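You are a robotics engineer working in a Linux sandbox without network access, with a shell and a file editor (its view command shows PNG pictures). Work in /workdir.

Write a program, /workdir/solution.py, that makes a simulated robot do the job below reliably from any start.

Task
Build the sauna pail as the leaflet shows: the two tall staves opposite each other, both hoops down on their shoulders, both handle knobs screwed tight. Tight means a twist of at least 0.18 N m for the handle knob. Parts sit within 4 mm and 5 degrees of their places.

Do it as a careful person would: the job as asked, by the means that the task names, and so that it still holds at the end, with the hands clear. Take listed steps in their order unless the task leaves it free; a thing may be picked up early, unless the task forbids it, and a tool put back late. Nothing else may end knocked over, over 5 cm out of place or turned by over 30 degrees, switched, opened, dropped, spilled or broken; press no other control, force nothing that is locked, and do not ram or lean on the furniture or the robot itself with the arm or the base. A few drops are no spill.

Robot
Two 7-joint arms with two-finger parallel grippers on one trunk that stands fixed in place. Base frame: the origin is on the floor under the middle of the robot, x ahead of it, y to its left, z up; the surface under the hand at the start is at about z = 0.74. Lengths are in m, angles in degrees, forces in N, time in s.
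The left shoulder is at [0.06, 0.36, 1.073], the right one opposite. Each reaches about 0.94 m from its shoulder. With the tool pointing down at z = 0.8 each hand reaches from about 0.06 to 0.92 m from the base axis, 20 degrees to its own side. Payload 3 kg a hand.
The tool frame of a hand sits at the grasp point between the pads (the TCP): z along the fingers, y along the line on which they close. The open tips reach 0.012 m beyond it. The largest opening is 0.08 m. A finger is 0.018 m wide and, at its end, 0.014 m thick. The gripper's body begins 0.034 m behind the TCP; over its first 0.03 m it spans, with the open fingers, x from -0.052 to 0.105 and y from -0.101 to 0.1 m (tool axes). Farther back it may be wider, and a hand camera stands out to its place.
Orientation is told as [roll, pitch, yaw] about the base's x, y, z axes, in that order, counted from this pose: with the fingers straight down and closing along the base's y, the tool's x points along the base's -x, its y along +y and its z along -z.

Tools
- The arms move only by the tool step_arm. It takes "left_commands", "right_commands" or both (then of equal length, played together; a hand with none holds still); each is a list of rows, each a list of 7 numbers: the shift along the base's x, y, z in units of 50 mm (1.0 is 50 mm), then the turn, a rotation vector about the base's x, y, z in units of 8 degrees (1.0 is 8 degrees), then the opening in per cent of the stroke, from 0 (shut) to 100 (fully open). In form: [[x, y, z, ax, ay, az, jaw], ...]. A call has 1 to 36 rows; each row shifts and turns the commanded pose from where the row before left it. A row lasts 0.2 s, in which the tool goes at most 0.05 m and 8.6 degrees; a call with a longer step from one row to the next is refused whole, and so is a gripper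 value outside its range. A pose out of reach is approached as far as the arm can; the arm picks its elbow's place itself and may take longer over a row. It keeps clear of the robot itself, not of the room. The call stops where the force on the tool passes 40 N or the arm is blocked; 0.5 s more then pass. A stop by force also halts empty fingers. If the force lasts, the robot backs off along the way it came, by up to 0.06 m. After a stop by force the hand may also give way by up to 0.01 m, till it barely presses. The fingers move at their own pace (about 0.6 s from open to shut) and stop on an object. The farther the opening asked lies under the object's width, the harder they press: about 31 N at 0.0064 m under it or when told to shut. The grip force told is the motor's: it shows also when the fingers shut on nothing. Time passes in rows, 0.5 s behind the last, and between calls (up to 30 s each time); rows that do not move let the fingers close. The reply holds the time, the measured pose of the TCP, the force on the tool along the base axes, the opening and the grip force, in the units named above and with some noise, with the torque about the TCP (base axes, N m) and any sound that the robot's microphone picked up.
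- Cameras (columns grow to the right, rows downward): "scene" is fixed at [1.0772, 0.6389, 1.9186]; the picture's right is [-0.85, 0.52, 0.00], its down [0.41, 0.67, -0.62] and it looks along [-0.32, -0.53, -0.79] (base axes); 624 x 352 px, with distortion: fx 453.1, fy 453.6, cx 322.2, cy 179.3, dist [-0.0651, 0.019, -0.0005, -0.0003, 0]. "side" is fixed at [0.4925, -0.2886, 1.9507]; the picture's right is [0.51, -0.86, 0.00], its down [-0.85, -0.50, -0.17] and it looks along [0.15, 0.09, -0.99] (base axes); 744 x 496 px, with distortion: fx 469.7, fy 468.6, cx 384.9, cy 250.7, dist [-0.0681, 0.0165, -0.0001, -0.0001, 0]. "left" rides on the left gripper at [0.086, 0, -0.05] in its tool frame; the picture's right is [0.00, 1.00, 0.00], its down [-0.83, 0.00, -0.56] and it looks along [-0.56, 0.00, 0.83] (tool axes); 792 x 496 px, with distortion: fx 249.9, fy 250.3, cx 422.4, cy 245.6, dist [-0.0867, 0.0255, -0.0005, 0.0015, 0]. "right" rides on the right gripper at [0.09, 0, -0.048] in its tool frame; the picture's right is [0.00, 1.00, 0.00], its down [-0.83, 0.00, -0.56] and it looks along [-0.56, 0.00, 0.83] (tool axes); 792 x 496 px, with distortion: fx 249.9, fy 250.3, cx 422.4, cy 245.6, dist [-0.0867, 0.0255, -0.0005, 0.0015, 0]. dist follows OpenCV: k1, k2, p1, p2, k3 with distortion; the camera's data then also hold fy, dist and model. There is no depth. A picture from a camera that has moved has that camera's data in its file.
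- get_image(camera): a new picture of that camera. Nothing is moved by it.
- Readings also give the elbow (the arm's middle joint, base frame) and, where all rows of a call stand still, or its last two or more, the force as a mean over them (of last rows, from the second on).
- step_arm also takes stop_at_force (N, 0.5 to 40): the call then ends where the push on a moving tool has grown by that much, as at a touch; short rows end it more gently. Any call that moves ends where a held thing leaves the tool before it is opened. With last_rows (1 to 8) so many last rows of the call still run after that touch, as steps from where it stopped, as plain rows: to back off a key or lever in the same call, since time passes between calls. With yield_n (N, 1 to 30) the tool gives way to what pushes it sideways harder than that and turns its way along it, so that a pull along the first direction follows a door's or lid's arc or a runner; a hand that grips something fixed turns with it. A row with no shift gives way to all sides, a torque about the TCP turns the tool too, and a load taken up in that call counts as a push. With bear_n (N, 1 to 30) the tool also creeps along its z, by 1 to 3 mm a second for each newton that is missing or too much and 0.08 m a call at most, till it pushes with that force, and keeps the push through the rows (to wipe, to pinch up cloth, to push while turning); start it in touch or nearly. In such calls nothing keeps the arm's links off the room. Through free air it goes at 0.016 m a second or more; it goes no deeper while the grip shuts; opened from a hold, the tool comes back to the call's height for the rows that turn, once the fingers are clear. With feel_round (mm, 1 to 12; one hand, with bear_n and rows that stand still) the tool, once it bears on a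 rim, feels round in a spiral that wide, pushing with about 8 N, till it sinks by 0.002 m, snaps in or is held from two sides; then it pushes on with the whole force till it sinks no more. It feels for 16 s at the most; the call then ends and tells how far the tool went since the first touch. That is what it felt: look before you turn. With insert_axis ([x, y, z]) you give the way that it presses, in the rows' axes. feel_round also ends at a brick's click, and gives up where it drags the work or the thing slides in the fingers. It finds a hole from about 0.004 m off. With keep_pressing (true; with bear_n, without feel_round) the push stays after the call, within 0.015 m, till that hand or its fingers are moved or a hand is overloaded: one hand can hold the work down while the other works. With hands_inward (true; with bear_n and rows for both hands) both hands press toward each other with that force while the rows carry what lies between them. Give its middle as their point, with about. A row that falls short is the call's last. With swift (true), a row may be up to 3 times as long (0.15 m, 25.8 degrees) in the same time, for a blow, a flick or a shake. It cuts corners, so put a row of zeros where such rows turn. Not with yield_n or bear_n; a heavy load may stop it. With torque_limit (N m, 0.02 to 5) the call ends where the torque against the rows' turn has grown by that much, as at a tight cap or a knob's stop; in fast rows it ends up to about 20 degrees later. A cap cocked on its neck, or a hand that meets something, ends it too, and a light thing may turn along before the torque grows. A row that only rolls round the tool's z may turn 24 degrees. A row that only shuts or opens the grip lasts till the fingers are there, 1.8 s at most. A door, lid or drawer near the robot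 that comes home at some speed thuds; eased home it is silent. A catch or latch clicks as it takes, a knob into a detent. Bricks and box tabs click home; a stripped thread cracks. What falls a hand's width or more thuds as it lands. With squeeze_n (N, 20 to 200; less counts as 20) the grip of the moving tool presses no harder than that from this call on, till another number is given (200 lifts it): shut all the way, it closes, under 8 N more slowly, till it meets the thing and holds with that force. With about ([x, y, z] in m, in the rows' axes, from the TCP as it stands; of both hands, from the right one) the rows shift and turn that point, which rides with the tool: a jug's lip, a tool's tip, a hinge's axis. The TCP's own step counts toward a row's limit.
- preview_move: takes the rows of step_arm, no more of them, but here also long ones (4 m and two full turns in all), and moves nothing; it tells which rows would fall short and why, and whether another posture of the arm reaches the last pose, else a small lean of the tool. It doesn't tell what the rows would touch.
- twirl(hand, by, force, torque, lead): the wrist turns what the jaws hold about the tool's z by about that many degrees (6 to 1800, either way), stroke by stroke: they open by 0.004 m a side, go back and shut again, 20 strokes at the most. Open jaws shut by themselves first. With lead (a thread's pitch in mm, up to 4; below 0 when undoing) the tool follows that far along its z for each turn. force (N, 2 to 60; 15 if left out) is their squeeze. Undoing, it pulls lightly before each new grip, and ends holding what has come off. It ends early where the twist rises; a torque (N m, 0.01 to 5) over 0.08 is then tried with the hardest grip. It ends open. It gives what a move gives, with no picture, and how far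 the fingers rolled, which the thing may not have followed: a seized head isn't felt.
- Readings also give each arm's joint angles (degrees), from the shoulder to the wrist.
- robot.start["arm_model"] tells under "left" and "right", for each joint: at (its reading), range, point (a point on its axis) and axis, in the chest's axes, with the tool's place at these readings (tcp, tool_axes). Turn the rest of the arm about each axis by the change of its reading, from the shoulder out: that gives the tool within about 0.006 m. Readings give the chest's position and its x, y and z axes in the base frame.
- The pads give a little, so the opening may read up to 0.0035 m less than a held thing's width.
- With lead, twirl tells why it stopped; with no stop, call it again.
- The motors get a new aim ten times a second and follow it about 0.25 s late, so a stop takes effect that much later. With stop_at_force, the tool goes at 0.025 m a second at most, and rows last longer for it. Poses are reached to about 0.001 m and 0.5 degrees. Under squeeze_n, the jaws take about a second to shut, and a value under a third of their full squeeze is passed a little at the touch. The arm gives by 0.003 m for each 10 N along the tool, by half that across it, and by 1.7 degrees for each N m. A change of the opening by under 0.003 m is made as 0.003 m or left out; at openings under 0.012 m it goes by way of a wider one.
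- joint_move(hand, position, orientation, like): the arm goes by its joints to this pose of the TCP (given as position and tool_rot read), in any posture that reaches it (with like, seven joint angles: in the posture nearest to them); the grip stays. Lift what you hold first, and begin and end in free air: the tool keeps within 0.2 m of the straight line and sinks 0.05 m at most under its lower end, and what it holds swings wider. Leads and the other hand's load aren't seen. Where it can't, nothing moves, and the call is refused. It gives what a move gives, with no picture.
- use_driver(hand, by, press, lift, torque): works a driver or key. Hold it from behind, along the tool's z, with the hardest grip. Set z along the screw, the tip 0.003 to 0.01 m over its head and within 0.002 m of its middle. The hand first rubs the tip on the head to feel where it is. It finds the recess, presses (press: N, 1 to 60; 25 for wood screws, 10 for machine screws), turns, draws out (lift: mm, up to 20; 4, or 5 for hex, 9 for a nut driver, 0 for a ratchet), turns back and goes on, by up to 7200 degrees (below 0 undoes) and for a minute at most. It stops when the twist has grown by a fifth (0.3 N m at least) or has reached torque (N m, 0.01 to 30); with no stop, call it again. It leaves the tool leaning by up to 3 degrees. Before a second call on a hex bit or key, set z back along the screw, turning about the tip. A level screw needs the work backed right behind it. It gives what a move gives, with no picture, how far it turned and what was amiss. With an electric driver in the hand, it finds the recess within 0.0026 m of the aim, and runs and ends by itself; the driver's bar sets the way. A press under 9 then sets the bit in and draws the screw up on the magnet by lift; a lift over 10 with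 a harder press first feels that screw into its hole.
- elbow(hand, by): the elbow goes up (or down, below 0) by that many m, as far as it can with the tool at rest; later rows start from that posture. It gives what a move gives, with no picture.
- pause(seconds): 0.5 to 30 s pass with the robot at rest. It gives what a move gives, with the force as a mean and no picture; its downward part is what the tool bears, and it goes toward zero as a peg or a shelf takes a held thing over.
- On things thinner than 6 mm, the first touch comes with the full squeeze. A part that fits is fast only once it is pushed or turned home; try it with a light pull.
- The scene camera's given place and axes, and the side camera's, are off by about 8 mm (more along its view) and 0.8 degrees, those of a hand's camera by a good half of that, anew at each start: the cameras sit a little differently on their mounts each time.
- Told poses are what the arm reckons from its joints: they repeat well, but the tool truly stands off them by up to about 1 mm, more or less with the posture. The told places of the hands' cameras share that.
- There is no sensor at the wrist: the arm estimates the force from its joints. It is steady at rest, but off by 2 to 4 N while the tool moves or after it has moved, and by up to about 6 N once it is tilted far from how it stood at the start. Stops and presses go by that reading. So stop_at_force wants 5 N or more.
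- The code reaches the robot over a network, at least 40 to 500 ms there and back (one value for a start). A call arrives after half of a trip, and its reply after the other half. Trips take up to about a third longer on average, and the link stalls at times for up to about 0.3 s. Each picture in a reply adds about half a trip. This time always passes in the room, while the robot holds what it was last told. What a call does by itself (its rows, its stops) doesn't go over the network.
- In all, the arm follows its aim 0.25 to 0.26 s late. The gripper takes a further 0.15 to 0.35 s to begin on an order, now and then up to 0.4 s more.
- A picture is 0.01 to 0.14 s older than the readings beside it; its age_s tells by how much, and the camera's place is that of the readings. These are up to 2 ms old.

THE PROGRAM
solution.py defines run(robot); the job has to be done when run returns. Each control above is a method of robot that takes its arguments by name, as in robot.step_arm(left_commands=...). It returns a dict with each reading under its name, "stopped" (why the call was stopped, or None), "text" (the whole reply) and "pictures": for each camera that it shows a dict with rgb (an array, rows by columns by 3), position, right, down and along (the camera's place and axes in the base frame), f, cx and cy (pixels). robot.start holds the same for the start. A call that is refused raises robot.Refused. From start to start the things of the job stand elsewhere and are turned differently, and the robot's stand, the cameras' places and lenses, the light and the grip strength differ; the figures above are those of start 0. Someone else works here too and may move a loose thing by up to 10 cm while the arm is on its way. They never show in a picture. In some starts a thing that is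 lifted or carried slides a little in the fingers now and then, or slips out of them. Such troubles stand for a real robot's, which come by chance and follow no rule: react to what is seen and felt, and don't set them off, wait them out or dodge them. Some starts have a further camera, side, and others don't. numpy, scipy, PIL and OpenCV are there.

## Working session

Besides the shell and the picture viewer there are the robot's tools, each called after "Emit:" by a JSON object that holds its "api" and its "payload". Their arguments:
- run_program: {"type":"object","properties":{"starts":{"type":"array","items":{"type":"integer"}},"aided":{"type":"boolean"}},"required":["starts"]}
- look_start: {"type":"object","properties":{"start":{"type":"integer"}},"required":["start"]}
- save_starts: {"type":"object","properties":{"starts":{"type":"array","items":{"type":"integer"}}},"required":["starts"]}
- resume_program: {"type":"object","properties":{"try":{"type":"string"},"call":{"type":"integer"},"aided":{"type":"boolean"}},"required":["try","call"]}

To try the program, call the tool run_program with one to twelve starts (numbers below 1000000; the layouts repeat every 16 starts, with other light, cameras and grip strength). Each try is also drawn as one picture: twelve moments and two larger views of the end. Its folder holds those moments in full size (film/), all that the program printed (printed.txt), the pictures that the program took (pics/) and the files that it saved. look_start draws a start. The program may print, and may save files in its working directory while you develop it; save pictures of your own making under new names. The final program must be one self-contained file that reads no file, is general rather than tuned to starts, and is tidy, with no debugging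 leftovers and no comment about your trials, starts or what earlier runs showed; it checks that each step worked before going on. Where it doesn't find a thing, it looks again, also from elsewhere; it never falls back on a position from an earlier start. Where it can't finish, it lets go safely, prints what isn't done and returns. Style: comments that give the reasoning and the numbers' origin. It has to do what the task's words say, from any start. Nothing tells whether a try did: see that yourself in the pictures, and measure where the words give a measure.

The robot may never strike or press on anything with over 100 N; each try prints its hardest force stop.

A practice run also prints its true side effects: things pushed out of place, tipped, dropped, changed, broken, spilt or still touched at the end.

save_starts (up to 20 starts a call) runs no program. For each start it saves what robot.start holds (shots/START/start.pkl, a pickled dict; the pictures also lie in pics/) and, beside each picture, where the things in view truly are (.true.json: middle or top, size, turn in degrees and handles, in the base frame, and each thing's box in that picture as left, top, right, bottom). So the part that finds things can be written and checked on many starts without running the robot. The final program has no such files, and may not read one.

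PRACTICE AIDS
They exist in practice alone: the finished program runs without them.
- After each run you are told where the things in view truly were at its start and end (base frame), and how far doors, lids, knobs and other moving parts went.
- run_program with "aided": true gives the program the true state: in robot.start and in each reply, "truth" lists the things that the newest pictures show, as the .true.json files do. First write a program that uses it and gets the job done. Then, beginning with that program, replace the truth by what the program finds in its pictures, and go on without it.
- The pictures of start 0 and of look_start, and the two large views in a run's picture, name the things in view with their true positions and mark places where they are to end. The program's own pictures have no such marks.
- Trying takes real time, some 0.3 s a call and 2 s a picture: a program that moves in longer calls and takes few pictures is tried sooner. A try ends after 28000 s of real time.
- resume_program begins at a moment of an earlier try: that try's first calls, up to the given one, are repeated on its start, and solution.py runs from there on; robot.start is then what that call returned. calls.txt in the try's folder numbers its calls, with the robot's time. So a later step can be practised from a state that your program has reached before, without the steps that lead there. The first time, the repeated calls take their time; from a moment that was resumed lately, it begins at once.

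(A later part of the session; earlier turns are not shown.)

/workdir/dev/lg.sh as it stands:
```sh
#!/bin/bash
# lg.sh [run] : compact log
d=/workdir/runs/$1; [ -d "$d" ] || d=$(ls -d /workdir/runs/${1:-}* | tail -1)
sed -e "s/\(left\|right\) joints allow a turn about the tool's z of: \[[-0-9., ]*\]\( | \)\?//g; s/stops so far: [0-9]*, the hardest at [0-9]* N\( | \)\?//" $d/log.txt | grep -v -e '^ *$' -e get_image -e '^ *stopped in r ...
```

Emit:
{"api": "run_program", "payload": {"starts": [14,15,16,17,18,19,20,21,22,23,24,28]}}

```text
start 14: the program ran to its end; ended at 1364 s after 393 calls; force stops 0; side effects: none; picture: runs/030_start14/film.png
truly, at the start (base frame, m): pail bottom middle [0.724, -0.203, 0.754], turned -98.0 degrees; tall handle stave middle [0.636, 0.268, 0.866], turned 94.0 degrees; short stave middle [0.587, 0.0, 0.819], turned 94.0 degrees; short stave middle [0.583, 0.053, 0.819], turned 94.0 degrees; short stave middle [0.58, 0.105, 0.819], turned 94.0 degrees; short stave middle [0.577, 0.158, 0.819], turned 94.0 degrees; short stave middle [0.573, 0.211, 0.819], turned 94.0 degrees; tall handle stave middle [0.639, 0.215, 0.866], turned 94.0 degrees; short stave middle [0.57, 0.264, 0.819], turned 94.0 degrees; short stave middle [0.653, 0.004, 0.819], turned 94.0 degrees; short stave middle [0.649, 0.057, 0.819], turned 94.0 degrees; short stave middle [0.646, 0.11, 0.819], turned 94.0 degrees; short stave middle [0.642, 0.163, 0.819], turned 94.0 degrees; wide hoop middle [0.889, 0.076, 0.752], turned -93.0 degrees; narrow hoop middle [0.826, -0.444, 0.747], turned -83.0 degrees; pail liner middle [0.629, -0.614, 0.809], turned -93.0 degrees
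truly, at the end (base frame, m): pail bottom middle [0.723, -0.203, 0.754], turned -98.0 degrees; tall handle stave middle [0.801, -0.172, 0.867], turned -71.0 degrees; short stave middle [0.64, -0.191, 0.82], turned 82.0 degrees; short stave middle [0.775, -0.137, 0.82], turned -38.0 degrees; short stave middle [0.657, -0.151, 0.82], turned 52.0 degrees; short stave middle [0.692, -0.125, 0.82], turned 22.0 degrees; short stave middle [0.736, -0.12, 0.82], turned -9.0 degrees; tall handle stave middle [0.646, -0.234, 0.867], turned 109.0 degrees; short stave middle [0.672, -0.269, 0.82], turned 142.0 degrees; short stave middle [0.807, -0.215, 0.82], turned -98.0 degrees; short stave middle [0.79, -0.255, 0.82], turned -128.0 degrees; short stave middle [0.755, -0.281, 0.82], turned -158.0 degrees; short stave middle [0.712, -0.286, 0.82], turned 172.0 degrees; wide hoop middle [0.724, -0.203, 0.81], turned -68.0 degrees; narrow hoop middle [0.724, -0.203, 0.865], turned 112.0 degrees; pail liner middle [0.723, -0.203, 0.837], turned -162.0 degrees
The pail is built.
calls 393 clock 1363.3 cpu 105

start 15: the program ran to its end; ended at 188 s after 88 calls; force stops 0; side effects: pail ear0 on the floor; picture: runs/030_start15/film.png
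truly, at the start (base frame, m): pail bottom middle [0.729, -0.217, 0.754], turned -90.0 degrees; tall handle stave middle [0.629, 0.23, 0.866], turned 95.0 degrees; short stave middle [0.584, -0.039, 0.819], turned 95.0 degrees; short stave middle [0.58, 0.013, 0.819], turned 95.0 degrees; short stave middle [0.576, 0.066, 0.819], turned 95.0 degrees; short stave middle [0.572, 0.119, 0.819], turned 95.0 degrees; short stave middle [0.567, 0.172, 0.819], turned 95.0 degrees; tall handle stave middle [0.633, 0.177, 0.866], turned 95.0 degrees; short stave middle [0.563, 0.225, 0.819], turned 95.0 degrees; short stave middle [0.65, -0.034, 0.819], turned 95.0 degrees; short stave middle [0.646, 0.019, 0.819], turned 95.0 degrees; short stave middle [0.642, 0.072, 0.819], turned 95.0 degrees; short stave middle [0.637, 0.124, 0.819], turned 95.0 degrees; wide hoop middle [0.857, 0.065, 0.752], turned -122.0 degrees; narrow hoop middle [0.81, -0.45, 0.747], turned -90.0 degrees; pail liner middle [0.623, -0.593, 0.809], turned -79.0 degrees
truly, at the end (base frame, m): pail bottom middle [0.729, -0.217, 0.754], turned -90.0 degrees; tall handle stave middle [0.354, -0.339, 0.01], turned -87.0 degrees; short stave middle [0.584, -0.039, 0.819], turned 95.0 degrees; short stave middle [0.58, 0.013, 0.819], turned 95.0 degrees; short stave middle [0.576, 0.066, 0.819], turned 95.0 degrees; short stave middle [0.572, 0.119, 0.819], turned 95.0 degrees; short stave middle [0.567, 0.172, 0.819], turned 95.0 degrees; tall handle stave middle [0.801, -0.174, 0.867], turned -60.0 degrees; short stave middle [0.563, 0.225, 0.819], turned 95.0 degrees; short stave middle [0.65, -0.034, 0.819], turned 95.0 degrees; short stave middle [0.646, 0.019, 0.819], turned 95.0 degrees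; short stave middle [0.642, 0.072, 0.819], turned 95.0 degrees; short stave middle [0.637, 0.124, 0.819], turned 95.0 degrees; wide hoop middle [0.857, 0.065, 0.752], turned -122.0 degrees; narrow hoop middle [0.81, -0.45, 0.747], turned -90.0 degrees; pail liner middle [0.623, -0.593, 0.809], turned -79.0 degrees
81 the tall stave is caught
81 no clear way for the right arm
81 no clear way for the right arm
81 no clear way for the right arm
81 no clear way for the right arm
81 no clear way for the right arm
Stopped: no clear way for the right arm.
Not done: 11 of the staves, the wide hoop, the narrow hoop, the liner, the handle bar, the first knob, the second knob.
calls 88 clock 187.7 cpu 51

start 16: the program ran to its end; ended at 1270 s after 367 calls; force stops 0; side effects: none; picture: runs/030_start16/film.png
truly, at the start (base frame, m): pail bottom middle [0.74, -0.179, 0.754], turned -86.0 degrees; tall handle stave middle [0.648, 0.231, 0.866], turned 85.0 degrees; short stave middle [0.557, -0.026, 0.819], turned 85.0 degrees; short stave middle [0.562, 0.026, 0.819], turned 85.0 degrees; short stave middle [0.567, 0.079, 0.819], turned 85.0 degrees; short stave middle [0.572, 0.132, 0.819], turned 85.0 degrees; short stave middle [0.577, 0.185, 0.819], turned 85.0 degrees; tall handle stave middle [0.643, 0.179, 0.866], turned 85.0 degrees; short stave middle [0.582, 0.238, 0.819], turned 85.0 degrees; short stave middle [0.623, -0.032, 0.819], turned 85.0 degrees; short stave middle [0.628, 0.02, 0.819], turned 85.0 degrees; short stave middle [0.633, 0.073, 0.819], turned 85.0 degrees; short stave middle [0.638, 0.126, 0.819], turned 85.0 degrees; wide hoop middle [0.805, 0.056, 0.752], turned -87.0 degrees; narrow hoop middle [0.819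, -0.457, 0.747], turned -91.0 degrees; pail liner middle [0.632, -0.594, 0.809], turned -89.0 degrees
truly, at the end (base frame, m): pail bottom middle [0.73, -0.179, 0.754], turned -86.0 degrees; tall handle stave middle [0.66, -0.226, 0.867], turned 124.0 degrees; short stave middle [0.814, -0.173, 0.82], turned -86.0 degrees; short stave middle [0.646, -0.185, 0.82], turned 94.0 degrees; short stave middle [0.777, -0.249, 0.82], turned -146.0 degrees; short stave middle [0.735, -0.264, 0.82], turned -176.0 degrees; short stave middle [0.654, -0.142, 0.82], turned 64.0 degrees; tall handle stave middle [0.799, -0.132, 0.867], turned -58.0 degrees; short stave middle [0.766, -0.103, 0.82], turned -26.0 degrees; short stave middle [0.806, -0.216, 0.82], turned -116.0 degrees; short stave middle [0.692, -0.255, 0.82], turned 154.0 degrees; short stave middle [0.683, -0.109, 0.82], turned 34.0 degrees; short stave middle [0.724, -0.095, 0.82], turned 4.0 degrees; wide hoop middle [0.73, -0.179, 0.81], turned -56.0 degrees; narrow hoop middle [0.729, -0.179, 0.865], turned 124.0 degrees; pail liner middle [0.73, -0.177, 0.837], turned 16.0 degrees
105 the short stave is not in the fingers
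243 the narrow hoop is not where it was
332 the pail is not where it was
340 the pail is not where it was
348 the pail is not where it was
356 the pail is not where it was
364 the pail is not where it was
364 the pail is not where it was
Stopped: the pail is not where it was.
Not done: the first knob, the second knob.
calls 367 clock 1269.5 cpu 152

start 17: the program ran to its end; ended at 1170 s after 395 calls; force stops 0; side effects: none; picture: runs/030_start17/film.png
truly, at the start (base frame, m): pail bottom middle [0.726, -0.207, 0.754], turned -79.0 degrees; tall handle stave middle [0.619, 0.243, 0.866], turned 93.0 degrees; short stave middle [0.569, -0.026, 0.819], turned 93.0 degrees; short stave middle [0.566, 0.027, 0.819], turned 93.0 degrees; short stave middle [0.562, 0.08, 0.819], turned 93.0 degrees; short stave middle [0.559, 0.133, 0.819], turned 93.0 degrees; short stave middle [0.556, 0.186, 0.819], turned 93.0 degrees; tall handle stave middle [0.622, 0.19, 0.866], turned 93.0 degrees; short stave middle [0.553, 0.239, 0.819], turned 93.0 degrees; short stave middle [0.635, -0.022, 0.819], turned 93.0 degrees; short stave middle [0.631, 0.031, 0.819], turned 93.0 degrees; short stave middle [0.628, 0.084, 0.819], turned 93.0 degrees; short stave middle [0.625, 0.137, 0.819], turned 93.0 degrees; wide hoop middle [0.866, 0.105, 0.752], turned -55.0 degrees; narrow hoop middle [0.81, -0.45, 0.747], turned -90.0 degrees; pail liner middle [0.631, -0.617, 0.809], turned -85.0 degrees
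truly, at the end (base frame, m): pail bottom middle [0.727, -0.207, 0.754], turned -79.0 degrees; tall handle stave middle [0.79, -0.152, 0.867], turned -51.0 degrees; short stave middle [0.644, -0.223, 0.82], turned 101.0 degrees; short stave middle [0.754, -0.128, 0.82], turned -19.0 degrees; short stave middle [0.672, -0.144, 0.82], turned 41.0 degrees; short stave middle [0.648, -0.18, 0.82], turned 71.0 degrees; short stave middle [0.782, -0.271, 0.82], turned -138.0 degrees; tall handle stave middle [0.664, -0.263, 0.867], turned 130.0 degrees; short stave middle [0.699, -0.287, 0.82], turned 161.0 degrees; short stave middle [0.81, -0.191, 0.82], turned -79.0 degrees; short stave middle [0.711, -0.125, 0.82], turned 12.0 degrees; short stave middle [0.806, -0.235, 0.82], turned -108.0 degrees; short stave middle [0.742, -0.29, 0.82], turned -169.0 degrees; wide hoop middle [0.728, -0.207, 0.81], turned -49.0 degrees; narrow hoop middle [0.727, -0.208, 0.865], turned 131.0 degrees; pail liner middle [0.728, -0.207, 0.837], turned -45.0 degrees
331 the first knob won't go on its stud
368 the pail is not where it was
376 the pail is not where it was
384 the pail is not where it was
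392 the pail is not where it was
392 the pail is not where it was
Stopped: the pail is not where it was.
Not done: the first knob, the second knob.
calls 395 clock 1169.7 cpu 129

start 18: the program ran to its end; ended at 1332 s after 442 calls; force stops 0; side effects: none; picture: runs/030_start18/film.png
truly, at the start (base frame, m): pail bottom middle [0.735, -0.194, 0.754], turned -89.0 degrees; tall handle stave middle [0.66, 0.213, 0.866], turned 88.0 degrees; short stave middle [0.583, -0.049, 0.819], turned 88.0 degrees; short stave middle [0.586, 0.004, 0.819], turned 88.0 degrees; short stave middle [0.588, 0.057, 0.819], turned 88.0 degrees; short stave middle [0.59, 0.11, 0.819], turned 88.0 degrees; short stave middle [0.592, 0.163, 0.819], turned 88.0 degrees; tall handle stave middle [0.658, 0.16, 0.866], turned 88.0 degrees; short stave middle [0.594, 0.216, 0.819], turned 88.0 degrees; short stave middle [0.649, -0.051, 0.819], turned 88.0 degrees; short stave middle [0.652, 0.002, 0.819], turned 88.0 degrees; short stave middle [0.654, 0.054, 0.819], turned 88.0 degrees; short stave middle [0.656, 0.107, 0.819], turned 88.0 degrees; wide hoop middle [0.809, 0.05, 0.752], turned -88.0 degrees; narrow hoop middle [0.82, -0.444, 0.747], turned -85.0 degrees; pail liner middle [0.616, -0.571, 0.809], turned -93.0 degrees
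truly, at the end (base frame, m): pail bottom middle [0.741, -0.201, 0.754], turned -88.0 degrees; tall handle stave middle [0.67, -0.246, 0.867], turned 120.0 degrees; short stave middle [0.657, -0.204, 0.82], turned 92.0 degrees; short stave middle [0.825, -0.198, 0.82], turned -88.0 degrees; short stave middle [0.697, -0.13, 0.82], turned 32.0 degrees; short stave middle [0.815, -0.241, 0.82], turned -118.0 degrees; short stave middle [0.785, -0.272, 0.82], turned -148.0 degrees; tall handle stave middle [0.812, -0.157, 0.867], turned -59.0 degrees; short stave middle [0.738, -0.117, 0.82], turned 2.0 degrees; short stave middle [0.744, -0.285, 0.82], turned -178.0 degrees; short stave middle [0.702, -0.276, 0.82], turned 152.0 degrees; short stave middle [0.667, -0.162, 0.82], turned 62.0 degrees; short stave middle [0.781, -0.127, 0.82], turned -28.0 degrees; wide hoop middle [0.741, -0.202, 0.81], turned -58.0 degrees; narrow hoop middle [0.74, -0.202, 0.865], turned -58.0 degrees; pail liner middle [0.742, -0.201, 0.837], turned -76.0 degrees
38 the pail is not where it was
291 the liner is not where it was
295 the liner is not where it was
339 the first knob is not in the fingers
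The pail is built.
calls 442 clock 1331.7 cpu 126

start 19: the program ran to its end; ended at 754 s after 250 calls; force stops 0; side effects: pail bottom on the floor; pail ear0 on the floor; pail stave0 on the floor; pail stave1 on the floor; pail stave2 on the floor; pail stave3 on the floor; picture: runs/030_start19/film.png
truly, at the start (base frame, m): pail bottom middle [0.736, -0.2, 0.754], turned -91.0 degrees; tall handle stave middle [0.637, 0.224, 0.866], turned 86.0 degrees; short stave middle [0.554, -0.036, 0.819], turned 86.0 degrees; short stave middle [0.558, 0.017, 0.819], turned 86.0 degrees; short stave middle [0.561, 0.07, 0.819], turned 86.0 degrees; short stave middle [0.564, 0.123, 0.819], turned 86.0 degrees; short stave middle [0.568, 0.175, 0.819], turned 86.0 degrees; tall handle stave middle [0.633, 0.171, 0.866], turned 86.0 degrees; short stave middle [0.571, 0.228, 0.819], turned 86.0 degrees; short stave middle [0.62, -0.04, 0.819], turned 86.0 degrees; short stave middle [0.623, 0.013, 0.819], turned 86.0 degrees; short stave middle [0.627, 0.065, 0.819], turned 86.0 degrees; short stave middle [0.63, 0.118, 0.819], turned 86.0 degrees; wide hoop middle [0.858, 0.074, 0.752], turned -58.0 degrees; narrow hoop middle [0.81, -0.431, 0.747], turned -91.0 degrees; pail liner middle [0.62, -0.566, 0.809], turned -83.0 degrees
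truly, at the end (base frame, m): pail bottom middle [0.576, -0.25, 0.014], turned -14.0 degrees; tall handle stave middle [0.272, -0.248, 0.022], turned -70.0 degrees; short stave middle [0.407, -0.517, 0.01], turned 109.0 degrees; short stave middle [0.755, -0.017, 0.01], turned -35.0 degrees; short stave middle [0.521, 0.26, 0.01], turned 147.0 degrees; short stave middle [0.353, -0.239, 0.009], turned 98.0 degrees; short stave middle [0.452, -0.241, 0.017], turned 178.0 degrees; tall handle stave middle [0.248, -0.381, 0.01], turned -55.0 degrees; short stave middle [0.33, -0.432, 0.008], turned 114.0 degrees; short stave middle [0.722, -0.294, 0.748], turned -80.0 degrees; short stave middle [0.348, -0.17, 0.008], turned 78.0 degrees; short stave middle [0.302, -0.404, 0.015], turned 119.0 degrees; short stave middle [0.368, -0.604, 0.008], turned 83.0 degrees; wide hoop middle [0.989, -0.174, 0.752], turned -65.0 degrees; narrow hoop middle [0.81, -0.431, 0.747], turned -91.0 degrees; pail liner middle [0.62, -0.566, 0.809], turned -83.0 degrees
185 no clear way for the right arm
199 the rack is not where it was
213 the rack is not where it was
227 the rack is not where it was
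241 the rack is not where it was
241 the rack is not where it was
Stopped: the rack is not where it was.
243 the right arm fell short
244 the right arm fell short
Not done: 1 of the staves, the wide hoop, the narrow hoop, the liner, the handle bar, the first knob, the second knob.
calls 250 clock 754.1 cpu 178

start 20: the program ran to its end; ended at 1246 s after 388 calls; force stops 0; side effects: none; picture: runs/030_start20/film.png
truly, at the start (base frame, m): pail bottom middle [0.782, -0.21, 0.754], turned -74.0 degrees; tall handle stave middle [0.664, 0.232, 0.866], turned 89.0 degrees; short stave middle [0.595, -0.032, 0.819], turned 89.0 degrees; short stave middle [0.596, 0.021, 0.819], turned 89.0 degrees; short stave middle [0.596, 0.074, 0.819], turned 89.0 degrees; short stave middle [0.597, 0.127, 0.819], turned 89.0 degrees; short stave middle [0.598, 0.18, 0.819], turned 89.0 degrees; tall handle stave middle [0.664, 0.179, 0.866], turned 89.0 degrees; short stave middle [0.598, 0.233, 0.819], turned 89.0 degrees; short stave middle [0.661, -0.033, 0.819], turned 89.0 degrees; short stave middle [0.662, 0.02, 0.819], turned 89.0 degrees; short stave middle [0.662, 0.073, 0.819], turned 89.0 degrees; short stave middle [0.663, 0.126, 0.819], turned 89.0 degrees; wide hoop middle [0.808, 0.085, 0.752], turned -95.0 degrees; narrow hoop middle [0.825, -0.454, 0.747], turned -91.0 degrees; pail liner middle [0.619, -0.554, 0.809], turned -85.0 degrees
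truly, at the end (base frame, m): pail bottom middle [0.746, -0.233, 0.754], turned -73.0 degrees; tall handle stave middle [0.826, -0.209, 0.867], turned -74.0 degrees; short stave middle [0.664, -0.214, 0.82], turned 77.0 degrees; short stave middle [0.803, -0.172, 0.82], turned -44.0 degrees; short stave middle [0.685, -0.175, 0.82], turned 47.0 degrees; short stave middle [0.721, -0.152, 0.82], turned 17.0 degrees; short stave middle [0.727, -0.315, 0.82], turned 167.0 degrees; tall handle stave middle [0.665, -0.258, 0.867], turned 107.0 degrees; short stave middle [0.688, -0.294, 0.82], turned 137.0 degrees; short stave middle [0.827, -0.253, 0.82], turned -104.0 degrees; short stave middle [0.807, -0.29, 0.82], turned -133.0 degrees; short stave middle [0.77, -0.313, 0.82], turned -163.0 degrees; short stave middle [0.765, -0.151, 0.82], turned -14.0 degrees; wide hoop middle [0.745, -0.232, 0.81], turned -73.0 degrees; narrow hoop middle [0.746, -0.233, 0.865], turned -72.0 degrees; pail liner middle [0.745, -0.231, 0.837], turned 28.0 degrees
237 the narrow hoop is not where it was
353 the pail is not where it was
361 the pail is not where it was
369 the pail is not where it was
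377 the pail is not where it was
385 the pail is not where it was
385 the pail is not where it was
Stopped: the pail is not where it was.
Not done: the first knob, the second knob.
calls 388 clock 1245.8 cpu 155

start 21: the program ran to its end; ended at 329 s after 134 calls; force stops 0; side effects: none; picture: runs/030_start21/film.png
truly, at the start (base frame, m): pail bottom middle [0.776, -0.219, 0.754], turned -87.0 degrees; tall handle stave middle [0.659, 0.258, 0.866], turned 84.0 degrees; short stave middle [0.566, 0.001, 0.819], turned 84.0 degrees; short stave middle [0.571, 0.054, 0.819], turned 84.0 degrees; short stave middle [0.577, 0.107, 0.819], turned 84.0 degrees; short stave middle [0.582, 0.159, 0.819], turned 84.0 degrees; short stave middle [0.588, 0.212, 0.819], turned 84.0 degrees; tall handle stave middle [0.654, 0.205, 0.866], turned 84.0 degrees; short stave middle [0.594, 0.265, 0.819], turned 84.0 degrees; short stave middle [0.631, -0.006, 0.819], turned 84.0 degrees; short stave middle [0.637, 0.047, 0.819], turned 84.0 degrees; short stave middle [0.642, 0.1, 0.819], turned 84.0 degrees; short stave middle [0.648, 0.152, 0.819], turned 84.0 degrees; wide hoop middle [0.853, 0.038, 0.752], turned -92.0 degrees; narrow hoop middle [0.817, -0.461, 0.747], turned -89.0 degrees; pail liner middle [0.634, -0.552, 0.809], turned -92.0 degrees
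truly, at the end (base frame, m): pail bottom middle [0.743, -0.219, 0.754], turned -87.0 degrees; tall handle stave middle [0.673, -0.265, 0.867], turned 123.0 degrees; short stave middle [0.566, 0.001, 0.819], turned 84.0 degrees; short stave middle [0.571, 0.054, 0.819], turned 84.0 degrees; short stave middle [0.697, -0.149, 0.82], turned 33.0 degrees; short stave middle [0.674, -0.098, 0.75], turned 86.0 degrees; short stave middle [0.738, -0.135, 0.82], turned 4.0 degrees; tall handle stave middle [0.813, -0.172, 0.867], turned -57.0 degrees; short stave middle [0.594, 0.265, 0.819], turned 84.0 degrees; short stave middle [0.781, -0.144, 0.82], turned -27.0 degrees; short stave middle [0.637, 0.047, 0.819], turned 84.0 degrees; short stave middle [0.643, 0.1, 0.819], turned 84.0 degrees; short stave middle [0.648, 0.152, 0.819], turned 84.0 degrees; wide hoop middle [0.853, 0.038, 0.752], turned -92.0 degrees; narrow hoop middle [0.817, -0.461, 0.747], turned -89.0 degrees; pail liner middle [0.634, -0.552, 0.809], turned -92.0 degrees
111 the short stave is not in the fingers
116 the short stave is not to be found
121 the short stave is not to be found
126 the short stave is not to be found
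131 the short stave is not to be found
131 the short stave is not to be found
Stopped: the short stave is not to be found.
Not done: 7 of the staves, the wide hoop, the narrow hoop, the liner, the handle bar, the first knob, the second knob.
calls 134 clock 329.3 cpu 53

start 22: the program ran to its end; ended at 529 s after 187 calls; force stops 0; side effects: none; picture: runs/030_start22/film.png
truly, at the start (base frame, m): pail bottom middle [0.73, -0.187, 0.754], turned -97.0 degrees; tall handle stave middle [0.638, 0.249, 0.866], turned 94.0 degrees; short stave middle [0.592, -0.02, 0.819], turned 94.0 degrees; short stave middle [0.588, 0.033, 0.819], turned 94.0 degrees; short stave middle [0.584, 0.086, 0.819], turned 94.0 degrees; short stave middle [0.58, 0.139, 0.819], turned 94.0 degrees; short stave middle [0.576, 0.191, 0.819], turned 94.0 degrees; tall handle stave middle [0.642, 0.196, 0.866], turned 94.0 degrees; short stave middle [0.572, 0.244, 0.819], turned 94.0 degrees; short stave middle [0.658, -0.015, 0.819], turned 94.0 degrees; short stave middle [0.654, 0.038, 0.819], turned 94.0 degrees; short stave middle [0.65, 0.091, 0.819], turned 94.0 degrees; short stave middle [0.646, 0.144, 0.819], turned 94.0 degrees; wide hoop middle [0.898, 0.095, 0.752], turned -84.0 degrees; narrow hoop middle [0.81, -0.466, 0.747], turned -90.0 degrees; pail liner middle [0.627, -0.584, 0.809], turned -85.0 degrees
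truly, at the end (base frame, m): pail bottom middle [0.729, -0.187, 0.754], turned -97.0 degrees; tall handle stave middle [0.807, -0.154, 0.867], turned -67.0 degrees; short stave middle [0.646, -0.176, 0.82], turned 83.0 degrees; short stave middle [0.78, -0.119, 0.82], turned -38.0 degrees; short stave middle [0.697, -0.109, 0.82], turned 23.0 degrees; short stave middle [0.662, -0.136, 0.82], turned 52.0 degrees; short stave middle [0.74, -0.103, 0.82], turned -7.0 degrees; tall handle stave middle [0.652, -0.219, 0.867], turned 113.0 degrees; short stave middle [0.679, -0.253, 0.82], turned 143.0 degrees; short stave middle [0.658, -0.015, 0.819], turned 94.0 degrees; short stave middle [0.654, 0.038, 0.819], turned 94.0 degrees; short stave middle [0.72, 0.076, 0.75], turned -176.0 degrees; short stave middle [0.719, -0.27, 0.82], turned 173.0 degrees; wide hoop middle [0.898, 0.095, 0.752], turned -84.0 degrees; narrow hoop middle [0.81, -0.466, 0.747], turned -90.0 degrees; pail liner middle [0.627, -0.584, 0.809], turned -85.0 degrees
124 the short stave has slid in the fingers
180 the short stave has slid in the fingers
180 no clear way for the right arm
180 no clear way for the right arm
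180 no clear way for the right arm
180 no clear way for the right arm
180 no clear way for the right arm
Stopped: no clear way for the right arm.
181 no clear way for the right arm
Not done: 3 of the staves, the wide hoop, the narrow hoop, the liner, the handle bar, the first knob, the second knob.
calls 187 clock 528.4 cpu 65

start 23: the program ran to its end; ended at 1471 s after 495 calls; force stops 1, the hardest at 40 N; side effects: none; picture: runs/030_start23/film.png
truly, at the start (base frame, m): pail bottom middle [0.775, -0.187, 0.754], turned -76.0 degrees; tall handle stave middle [0.656, 0.252, 0.866], turned 86.0 degrees; short stave middle [0.574, -0.009, 0.819], turned 86.0 degrees; short stave middle [0.577, 0.044, 0.819], turned 86.0 degrees; short stave middle [0.58, 0.097, 0.819], turned 86.0 degrees; short stave middle [0.584, 0.15, 0.819], turned 86.0 degrees; short stave middle [0.587, 0.203, 0.819], turned 86.0 degrees; tall handle stave middle [0.653, 0.199, 0.866], turned 86.0 degrees; short stave middle [0.59, 0.256, 0.819], turned 86.0 degrees; short stave middle [0.64, -0.013, 0.819], turned 86.0 degrees; short stave middle [0.643, 0.04, 0.819], turned 86.0 degrees; short stave middle [0.646, 0.093, 0.819], turned 86.0 degrees; short stave middle [0.65, 0.146, 0.819], turned 86.0 degrees; wide hoop middle [0.853, 0.084, 0.752], turned -106.0 degrees; narrow hoop middle [0.816, -0.454, 0.747], turned -100.0 degrees; pail liner middle [0.613, -0.55, 0.809], turned -86.0 degrees
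truly, at the end (base frame, m): pail bottom middle [0.728, -0.206, 0.754], turned -76.0 degrees; tall handle stave middle [0.647, -0.226, 0.867], turned 102.0 degrees; short stave middle [0.809, -0.229, 0.82], turned -106.0 degrees; short stave middle [0.647, -0.183, 0.82], turned 74.0 degrees; short stave middle [0.67, -0.146, 0.82], turned 44.0 degrees; short stave middle [0.708, -0.125, 0.82], turned 14.0 degrees; short stave middle [0.751, -0.126, 0.82], turned -16.0 degrees; tall handle stave middle [0.809, -0.186, 0.867], turned -78.0 degrees; short stave middle [0.667, -0.265, 0.82], turned 134.0 degrees; short stave middle [0.787, -0.266, 0.82], turned -136.0 degrees; short stave middle [0.788, -0.148, 0.82], turned -46.0 degrees; short stave middle [0.749, -0.288, 0.82], turned -165.0 degrees; short stave middle [0.705, -0.287, 0.82], turned 164.0 degrees; wide hoop middle [0.727, -0.207, 0.81], turned -76.0 degrees; narrow hoop middle [0.727, -0.207, 0.865], turned -75.0 degrees; pail liner middle [0.728, -0.206, 0.837], turned -88.0 degrees
34 the pail's bottom did not follow
37 the right arm was stopped: stopped in row 9 (right hand): the force on the tool passed its limit at 40 N (the readings are from after the stop); the commanded pose is now the measured one
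42 the pail's bottom did not follow
275 the liner is not where it was
340 the pail is not where it was
348 the pail is not where it was
415 the second knob won't go on its stud
The pail is built.
calls 495 clock 1471.2 cpu 173

start 24: the program ran to its end; ended at 837 s after 311 calls; force stops 1, the hardest at 40 N; side effects: none; picture: runs/030_start24/film.png
truly, at the start (base frame, m): pail bottom middle [0.779, -0.203, 0.754], turned -87.0 degrees; tall handle stave middle [0.624, 0.218, 0.866], turned 98.0 degrees; short stave middle [0.595, -0.054, 0.819], turned 98.0 degrees; short stave middle [0.588, -0.001, 0.819], turned 98.0 degrees; short stave middle [0.581, 0.051, 0.819], turned 98.0 degrees; short stave middle [0.573, 0.104, 0.819], turned 98.0 degrees; short stave middle [0.566, 0.156, 0.819], turned 98.0 degrees; tall handle stave middle [0.631, 0.165, 0.866], turned 98.0 degrees; short stave middle [0.559, 0.209, 0.819], turned 98.0 degrees; short stave middle [0.661, -0.045, 0.819], turned 98.0 degrees; short stave middle [0.653, 0.008, 0.819], turned 98.0 degrees; short stave middle [0.646, 0.06, 0.819], turned 98.0 degrees; short stave middle [0.639, 0.113, 0.819], turned 98.0 degrees; wide hoop middle [0.85, 0.069, 0.752], turned -52.0 degrees; narrow hoop middle [0.81, -0.45, 0.747], turned -90.0 degrees; pail liner middle [0.633, -0.607, 0.809], turned -95.0 degrees
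truly, at the end (base frame, m): pail bottom middle [0.746, -0.204, 0.754], turned -87.0 degrees; tall handle stave middle [0.676, -0.25, 0.867], turned 123.0 degrees; short stave middle [0.662, -0.208, 0.82], turned 94.0 degrees; short stave middle [0.708, -0.279, 0.82], turned 153.0 degrees; short stave middle [0.822, -0.241, 0.82], turned -117.0 degrees; short stave middle [0.671, -0.165, 0.82], turned 63.0 degrees; short stave middle [0.785, -0.129, 0.82], turned -28.0 degrees; tall handle stave middle [0.817, -0.158, 0.867], turned -57.0 degrees; short stave middle [0.701, -0.133, 0.82], turned 33.0 degrees; short stave middle [0.83, -0.199, 0.82], turned -86.0 degrees; short stave middle [0.742, -0.119, 0.82], turned 3.0 degrees; short stave middle [0.751, -0.287, 0.82], turned -177.0 degrees; short stave middle [0.793, -0.274, 0.82], turned -147.0 degrees; wide hoop middle [0.746, -0.203, 0.81], turned -57.0 degrees; narrow hoop middle [0.746, -0.203, 0.865], turned -56.0 degrees; pail liner middle [0.746, -0.203, 0.837], turned 60.0 degrees
32 the right arm was stopped: stopped in row 9 (right hand): the force on the tool passed its limit at 40 N (the readings are from after the stop); the commanded pose is now the measured one
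37 the pail's bottom did not follow
219 the wide hoop is not where it was
308 the first knob is out of reach
308 the first knob is out of reach
308 the first knob is out of reach
308 the first knob is out of reach
308 the first knob is out of reach
308 the first knob is out of reach
Stopped: the first knob is out of reach.
Not done: the first knob, the second knob.
calls 311 clock 836.8 cpu 96

start 28: the program ran to its end; ended at 185 s after 77 calls; force stops 1, the hardest at 40 N; side effects: none; picture: runs/030_start28/film.png
truly, at the start (base frame, m): pail bottom middle [0.776, -0.189, 0.754], turned -117.0 degrees; tall handle stave middle [0.639, 0.264, 0.866], turned 92.0 degrees; short stave middle [0.583, -0.003, 0.819], turned 92.0 degrees; short stave middle [0.581, 0.05, 0.819], turned 92.0 degrees; short stave middle [0.579, 0.103, 0.819], turned 92.0 degrees; short stave middle [0.577, 0.156, 0.819], turned 92.0 degrees; short stave middle [0.575, 0.209, 0.819], turned 92.0 degrees; tall handle stave middle [0.641, 0.211, 0.866], turned 92.0 degrees; short stave middle [0.573, 0.262, 0.819], turned 92.0 degrees; short stave middle [0.649, -0.001, 0.819], turned 92.0 degrees; short stave middle [0.647, 0.052, 0.819], turned 92.0 degrees; short stave middle [0.645, 0.105, 0.819], turned 92.0 degrees; short stave middle [0.643, 0.158, 0.819], turned 92.0 degrees; wide hoop middle [0.819, 0.128, 0.752], turned -88.0 degrees; narrow hoop middle [0.812, -0.49, 0.747], turned -92.0 degrees; pail liner middle [0.618, -0.604, 0.809], turned -86.0 degrees
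truly, at the end (base frame, m): pail bottom middle [0.739, -0.201, 0.754], turned -117.0 degrees; tall handle stave middle [0.584, 0.262, 0.862], turned 92.0 degrees; short stave middle [0.583, -0.003, 0.819], turned 92.0 degrees; short stave middle [0.581, 0.05, 0.819], turned 92.0 degrees; short stave middle [0.579, 0.103, 0.819], turned 92.0 degrees; short stave middle [0.577, 0.156, 0.819], turned 92.0 degrees; short stave middle [0.575, 0.209, 0.819], turned 92.0 degrees; tall handle stave middle [0.809, -0.155, 0.867], turned -57.0 degrees; short stave middle [0.565, 0.262, 0.82], turned 92.0 degrees; short stave middle [0.649, -0.001, 0.819], turned 92.0 degrees; short stave middle [0.647, 0.052, 0.819], turned 92.0 degrees; short stave middle [0.645, 0.105, 0.819], turned 92.0 degrees; short stave middle [0.643, 0.158, 0.819], turned 92.0 degrees; wide hoop middle [0.819, 0.128, 0.752], turned -88.0 degrees; narrow hoop middle [0.812, -0.49, 0.747], turned -92.0 degrees; pail liner middle [0.618, -0.604, 0.809], turned -86.0 degrees
54 the tall stave is not in the fingers
59 the tall stave is not to be found
64 the tall stave is not to be found
69 the tall stave is not to be found
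74 the tall stave is not to be found
74 the tall stave is not to be found
Stopped: the tall stave is not to be found.
Not done: 11 of the staves, the wide hoop, the narrow hoop, the liner, the handle bar, the first knob, the second knob.
calls 77 clock 185.3 cpu 45
```

```bash
cd /workdir; dev/lg.sh 030_start19 | awk '/^#17[0-9]/{p=1} p' | cut -c1-210 | head -60
```

```text
#171 t=437.5 right rows=19 p=[0.7785, -0.274, 1.043] r=[0.2, 0.2, -151.2] F=[-0.4, 0.0, 1.0] w=0.012 g=25.0
 > arrived [0.4 -1.7 1.1] [-0.3 0.2 0.3] posture (-202, 1, (0.661), ([0.3 , -0.33, 1.29])) elbow [0.31 -0.39 1.28]
 > follow short stave ok 0.86 n=47 in hand [0.3 0.4 -0.2] [-0.2 -0. -0.]
 > track pail ok 0.95 n=220 moved [-0.5 -0. 1.1] [-0. 0.1 0.] -> pail [736.1 -200.2 741.] yaw 29.1 tilt 0.1
#173 t=444.8 right rows=32 touch p=[0.7778, -0.2746, 0.9046] r=[0.3, -0.3, -150.8] F=[-0.3, -0.1, 0.8] w=0.012 g=24.4
 > follow short stave ok 0.94 n=43 in hand [0.3 0.4 -0.5] [-0.1 0. -0.]
 > track pail ok 0.88 n=139 moved [0.2 -0.1 -0.] [0. -0. -0.1] -> pail [736.4 -200.2 741.] yaw 28.9 tilt 0.1
 > excess short stave 24.3 of 26 [5.7 0.1 24.1] [-0.3 -0.2 0.2]
#175 t=448.1 right rows=12 touch p=[0.7746, -0.2701, 0.8805] r=[-0.2, 0.1, -150.8] F=[-0.6, 0.8, 5.2] w=0.012 g=24.7
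 > follow short stave ok 0.81 n=36 in hand [0.3 0.4 -0.5] [-0. 0.1 -0.]
 > track pail ok 0.88 n=114 moved [-0.1 -0. 0.2] [0. -0. -0.1] -> pail [736.3 -200.2 741.1] yaw 28.8 tilt 0.1
 > excess short stave 0.1 of -3 [-0.3 0.3 0.] [-0.1 0.2 0.4]
#177 t=450.2 right rows=2 p=[0.7746, -0.2703, 0.8805] r=[-0.3, 0.1, -150.8] F=[0.5, 0.7, 1.0] w=0.036 g=0.0
 > STATE 177 next_stave 
 > PICK right short stave [625.2 -41.7 768.7] yaw 176.3 tilt 0.1 [90. 0. 0.] [0.001 0. 0.111]
#178 t=456.9 right rows=25 p=[0.625, -0.0414, 0.9271] r=[0.1, -0.1, -93.8] F=[-0.9, 0.4, 0.0] w=0.036 g=0.1
#179 t=457.8 elbow right rows=0 {'by': 0.06598418509502069} p=[0.625, -0.0416, 0.9272] r=[0.2, -0.2, -93.8] F=[-0.2, 0.0, -0.1] w=0.036 g=0.1
 right hand out of reach, approached as far as the arm can: row 1
 > arrived [-0.1 0.3 1.5] [-0.2 -0.1 0.1] posture (114, 11, (0.566), ([0.22, -0.21, 1.31])) elbow [0.33 -0.39 1.26]
 > track rack ok 0.97 n=184 moved [0.4 -0.1 -0.5] [0. 0. 0.3] -> rack [600.4 92.8 741.1] yaw 176.6 tilt 0.1
#181 t=460.4 right rows=9 p=[0.6238, -0.0411, 0.8795] r=[0.2, -0.2, -93.3] F=[-0.4, -1.8, 1.6] w=0.036 g=0.0
#182 t=461.8 right rows=2 p=[0.6238, -0.0412, 0.8794] r=[0.2, -0.2, -93.3] F=[-0.3, -1.7, 1.5] w=0.012 g=25.3
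#183 t=469.6 right rows=36 p=[0.6237, -0.0411, 1.0054] r=[-0.1, 0.1, -7.2] F=[-1.1, 0.2, 0.8] w=0.012 g=25.3
 heard: thud, thud, thud, thud
#184 t=472.9 right rows=13 p=[0.6239, -0.0411, 1.0448] r=[-0.3, 0.1, -93.4] F=[-0.7, -0.4, 0.1] w=0.012 g=25.4
 > follow short stave ok 0.75 n=55 SLID in hand [3.8 0.5 -1.9] [0.5 11.1 0.2]
 > TROUBLE no clear way for the right arm
 > STATE 185 put_back 
#186 t=475.9 right rows=5 p=[0.6247, -0.0381, 1.0463] r=[-0.6, 11.2, -93.9] F=[0.0, -0.9, 0.9] w=0.012 g=24.8
 > arrived [-0.9 -0.9 -0.3] [-0. 0.2 0.2] posture (114, 2, (0.571), ([0.21, -0.28, 1.35])) elbow [0.2 -0.27 1.35]
 > follow short stave FAILED 0.31 n=54 in hand [3.8 0.5 -1.9] [0.5 11.1 0.2]
 > track rack FAILED 0.01 n=211 moved [0. 0. 0.] [0. 0. 0.] -> rack [600.4 92.8 741.1] yaw 176.6 tilt 0.1
 > search False 0.01 n=211 rack [600.4 92.8 741.1] yaw 176.6 tilt 0.1
#188 t=483.5 right rows=15 p=[0.5994, 0.093, 1.039] r=[0.3, 0.0, 0.0] F=[-0.3, -0.4, 0.4] w=0.012 g=24.5
 > arrived [1. 0.2 1.] [-0.3 0. 0.] posture (40, 0, (0.641), ([0.24, -0.21, 1.31])) elbow [0.23 -0.21 1.31]
 > search False 0.00 n=292 rack [600.4 92.8 741.1] yaw 176.6 tilt 0.1
#190 t=489.6 right rows=15 p=[0.6004, 0.0927, 1.0402] r=[0.0, -0.2, 89.9] F=[-0.9, -0.7, 0.2] w=0.012 g=25.3
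 > arrived [0.1 0. -0.2] [0. -0.2 0.1] posture (-50, 0, (0.641), ([0.24, -0.21, 1.31])) elbow [0.25 -0.23 1.3]
 > search False 0.00 n=548 rack [600.4 92.8 741.1] yaw 176.6 tilt 0.1
#192 t=497.5 right rows=20 p=[0.5995, -0.4487, 1.0399] r=[-0.2, 0.3, 0.6] F=[-1.4, 1.0, 0.9] w=0.012 g=25.3
 > arrived [0.5 1.3 0.1] [0.2 0.3 -0.6] posture (-10, 1, (0.491), ([0.15, -0.37, 1.39])) elbow [0.15 -0.37 1.39]
 > search False 0.01 n=660 rack [600.4 92.8 741.1] yaw 176.6 tilt 0.1
#194 t=506.7 right rows=23 p=[0.7003, -0.1998, 1.04] r=[0.0, -0.2, -70.0] F=[0.3, -0.3, 0.9] w=0.012 g=25.0
 > arrived [0.1 0.4 0.] [-0. -0.2 -0.] posture (84, 0, (0.598), ([0.24, -0.31, 1.34])) elbow [0.24 -0.3 1.34]
 > search False 0.01 n=667 rack [600.4 92.8 741.1] yaw 176.6 tilt 0.1
#196 t=516.0 right rows=22 p=[0.5992, 0.0498, 1.0393] r=[0.2, 0.2, 10.0] F=[-1.1, -0.8, 0.6] w=0.012 g=25.2
 > arrived [0.8 -0.1 0.7] [-0.2 0.2 0.] posture (28, 1, (0.615), ([0.23, -0.24, 1.33])) elbow [0.23 -0.24 1.33]
 > search False 0.01 n=959 rack [600.4 92.8 741.1] yaw 176.6 tilt 0.1
#198 t=525.7 right rows=23 p=[0.6997, -0.1999, 1.0395] r=[0.0, 0.2, 99.6] F=[-1.1, 0.0, 0.5] w=0.012 g=24.6
 > arrived [-0.2 0.3 0.5] [-0. 0.2 0.4] posture (-86, 0, (0.598), ([0.24, -0.31, 1.34])) elbow [0.25 -0.33 1.34]
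 > search False 0.01 n=1065 rack [600.4 92.8 741.1] yaw 176.6 tilt 0.1
 > TROUBLE the rack is not where it was
 > STATE 199 put_back 
#200 t=538.6 right rows=34 p=[0.6249, -0.0345, 1.0461] r=[-0.6, 10.9, -93.6] F=[0.5, 0.6, 0.3] w=0.012 g=25.0
 > arrived [2.6 -0.9 0.6] [0. -0.1 -0.1] posture (114, 2, (0.571), ([0.21, -0.28, 1.35])) elbow [0.21 -0.28 1.35]
 > follow short stave FAILED 0.28 n=52 in hand [3.8 0.5 -1.9] [0.5 11.1 0.2]
 > track rack FAILED 0.02 n=212 moved [0. 0. 0.] [0. 0. 0.] -> rack [600.4 92.8 741.1] yaw 176.6 tilt 0.1
 > search False 0.02 n=212 rack [600.4 92.8 741.1] yaw 176.6 tilt 0.1
#202 t=546.1 right rows=15 p=[0.5998, 0.0926, 1.0397] r=[0.1, 0.2, -0.1] F=[-1.0, -0.7, 0.3] w=0.012 g=25.0
 > arrived [0.6 -0.2 0.3] [-0.1 0.2 0.1] posture (40, 0, (0.641), ([0.24, -0.21, 1.31])) elbow [0.24 -0.22 1.31]
```

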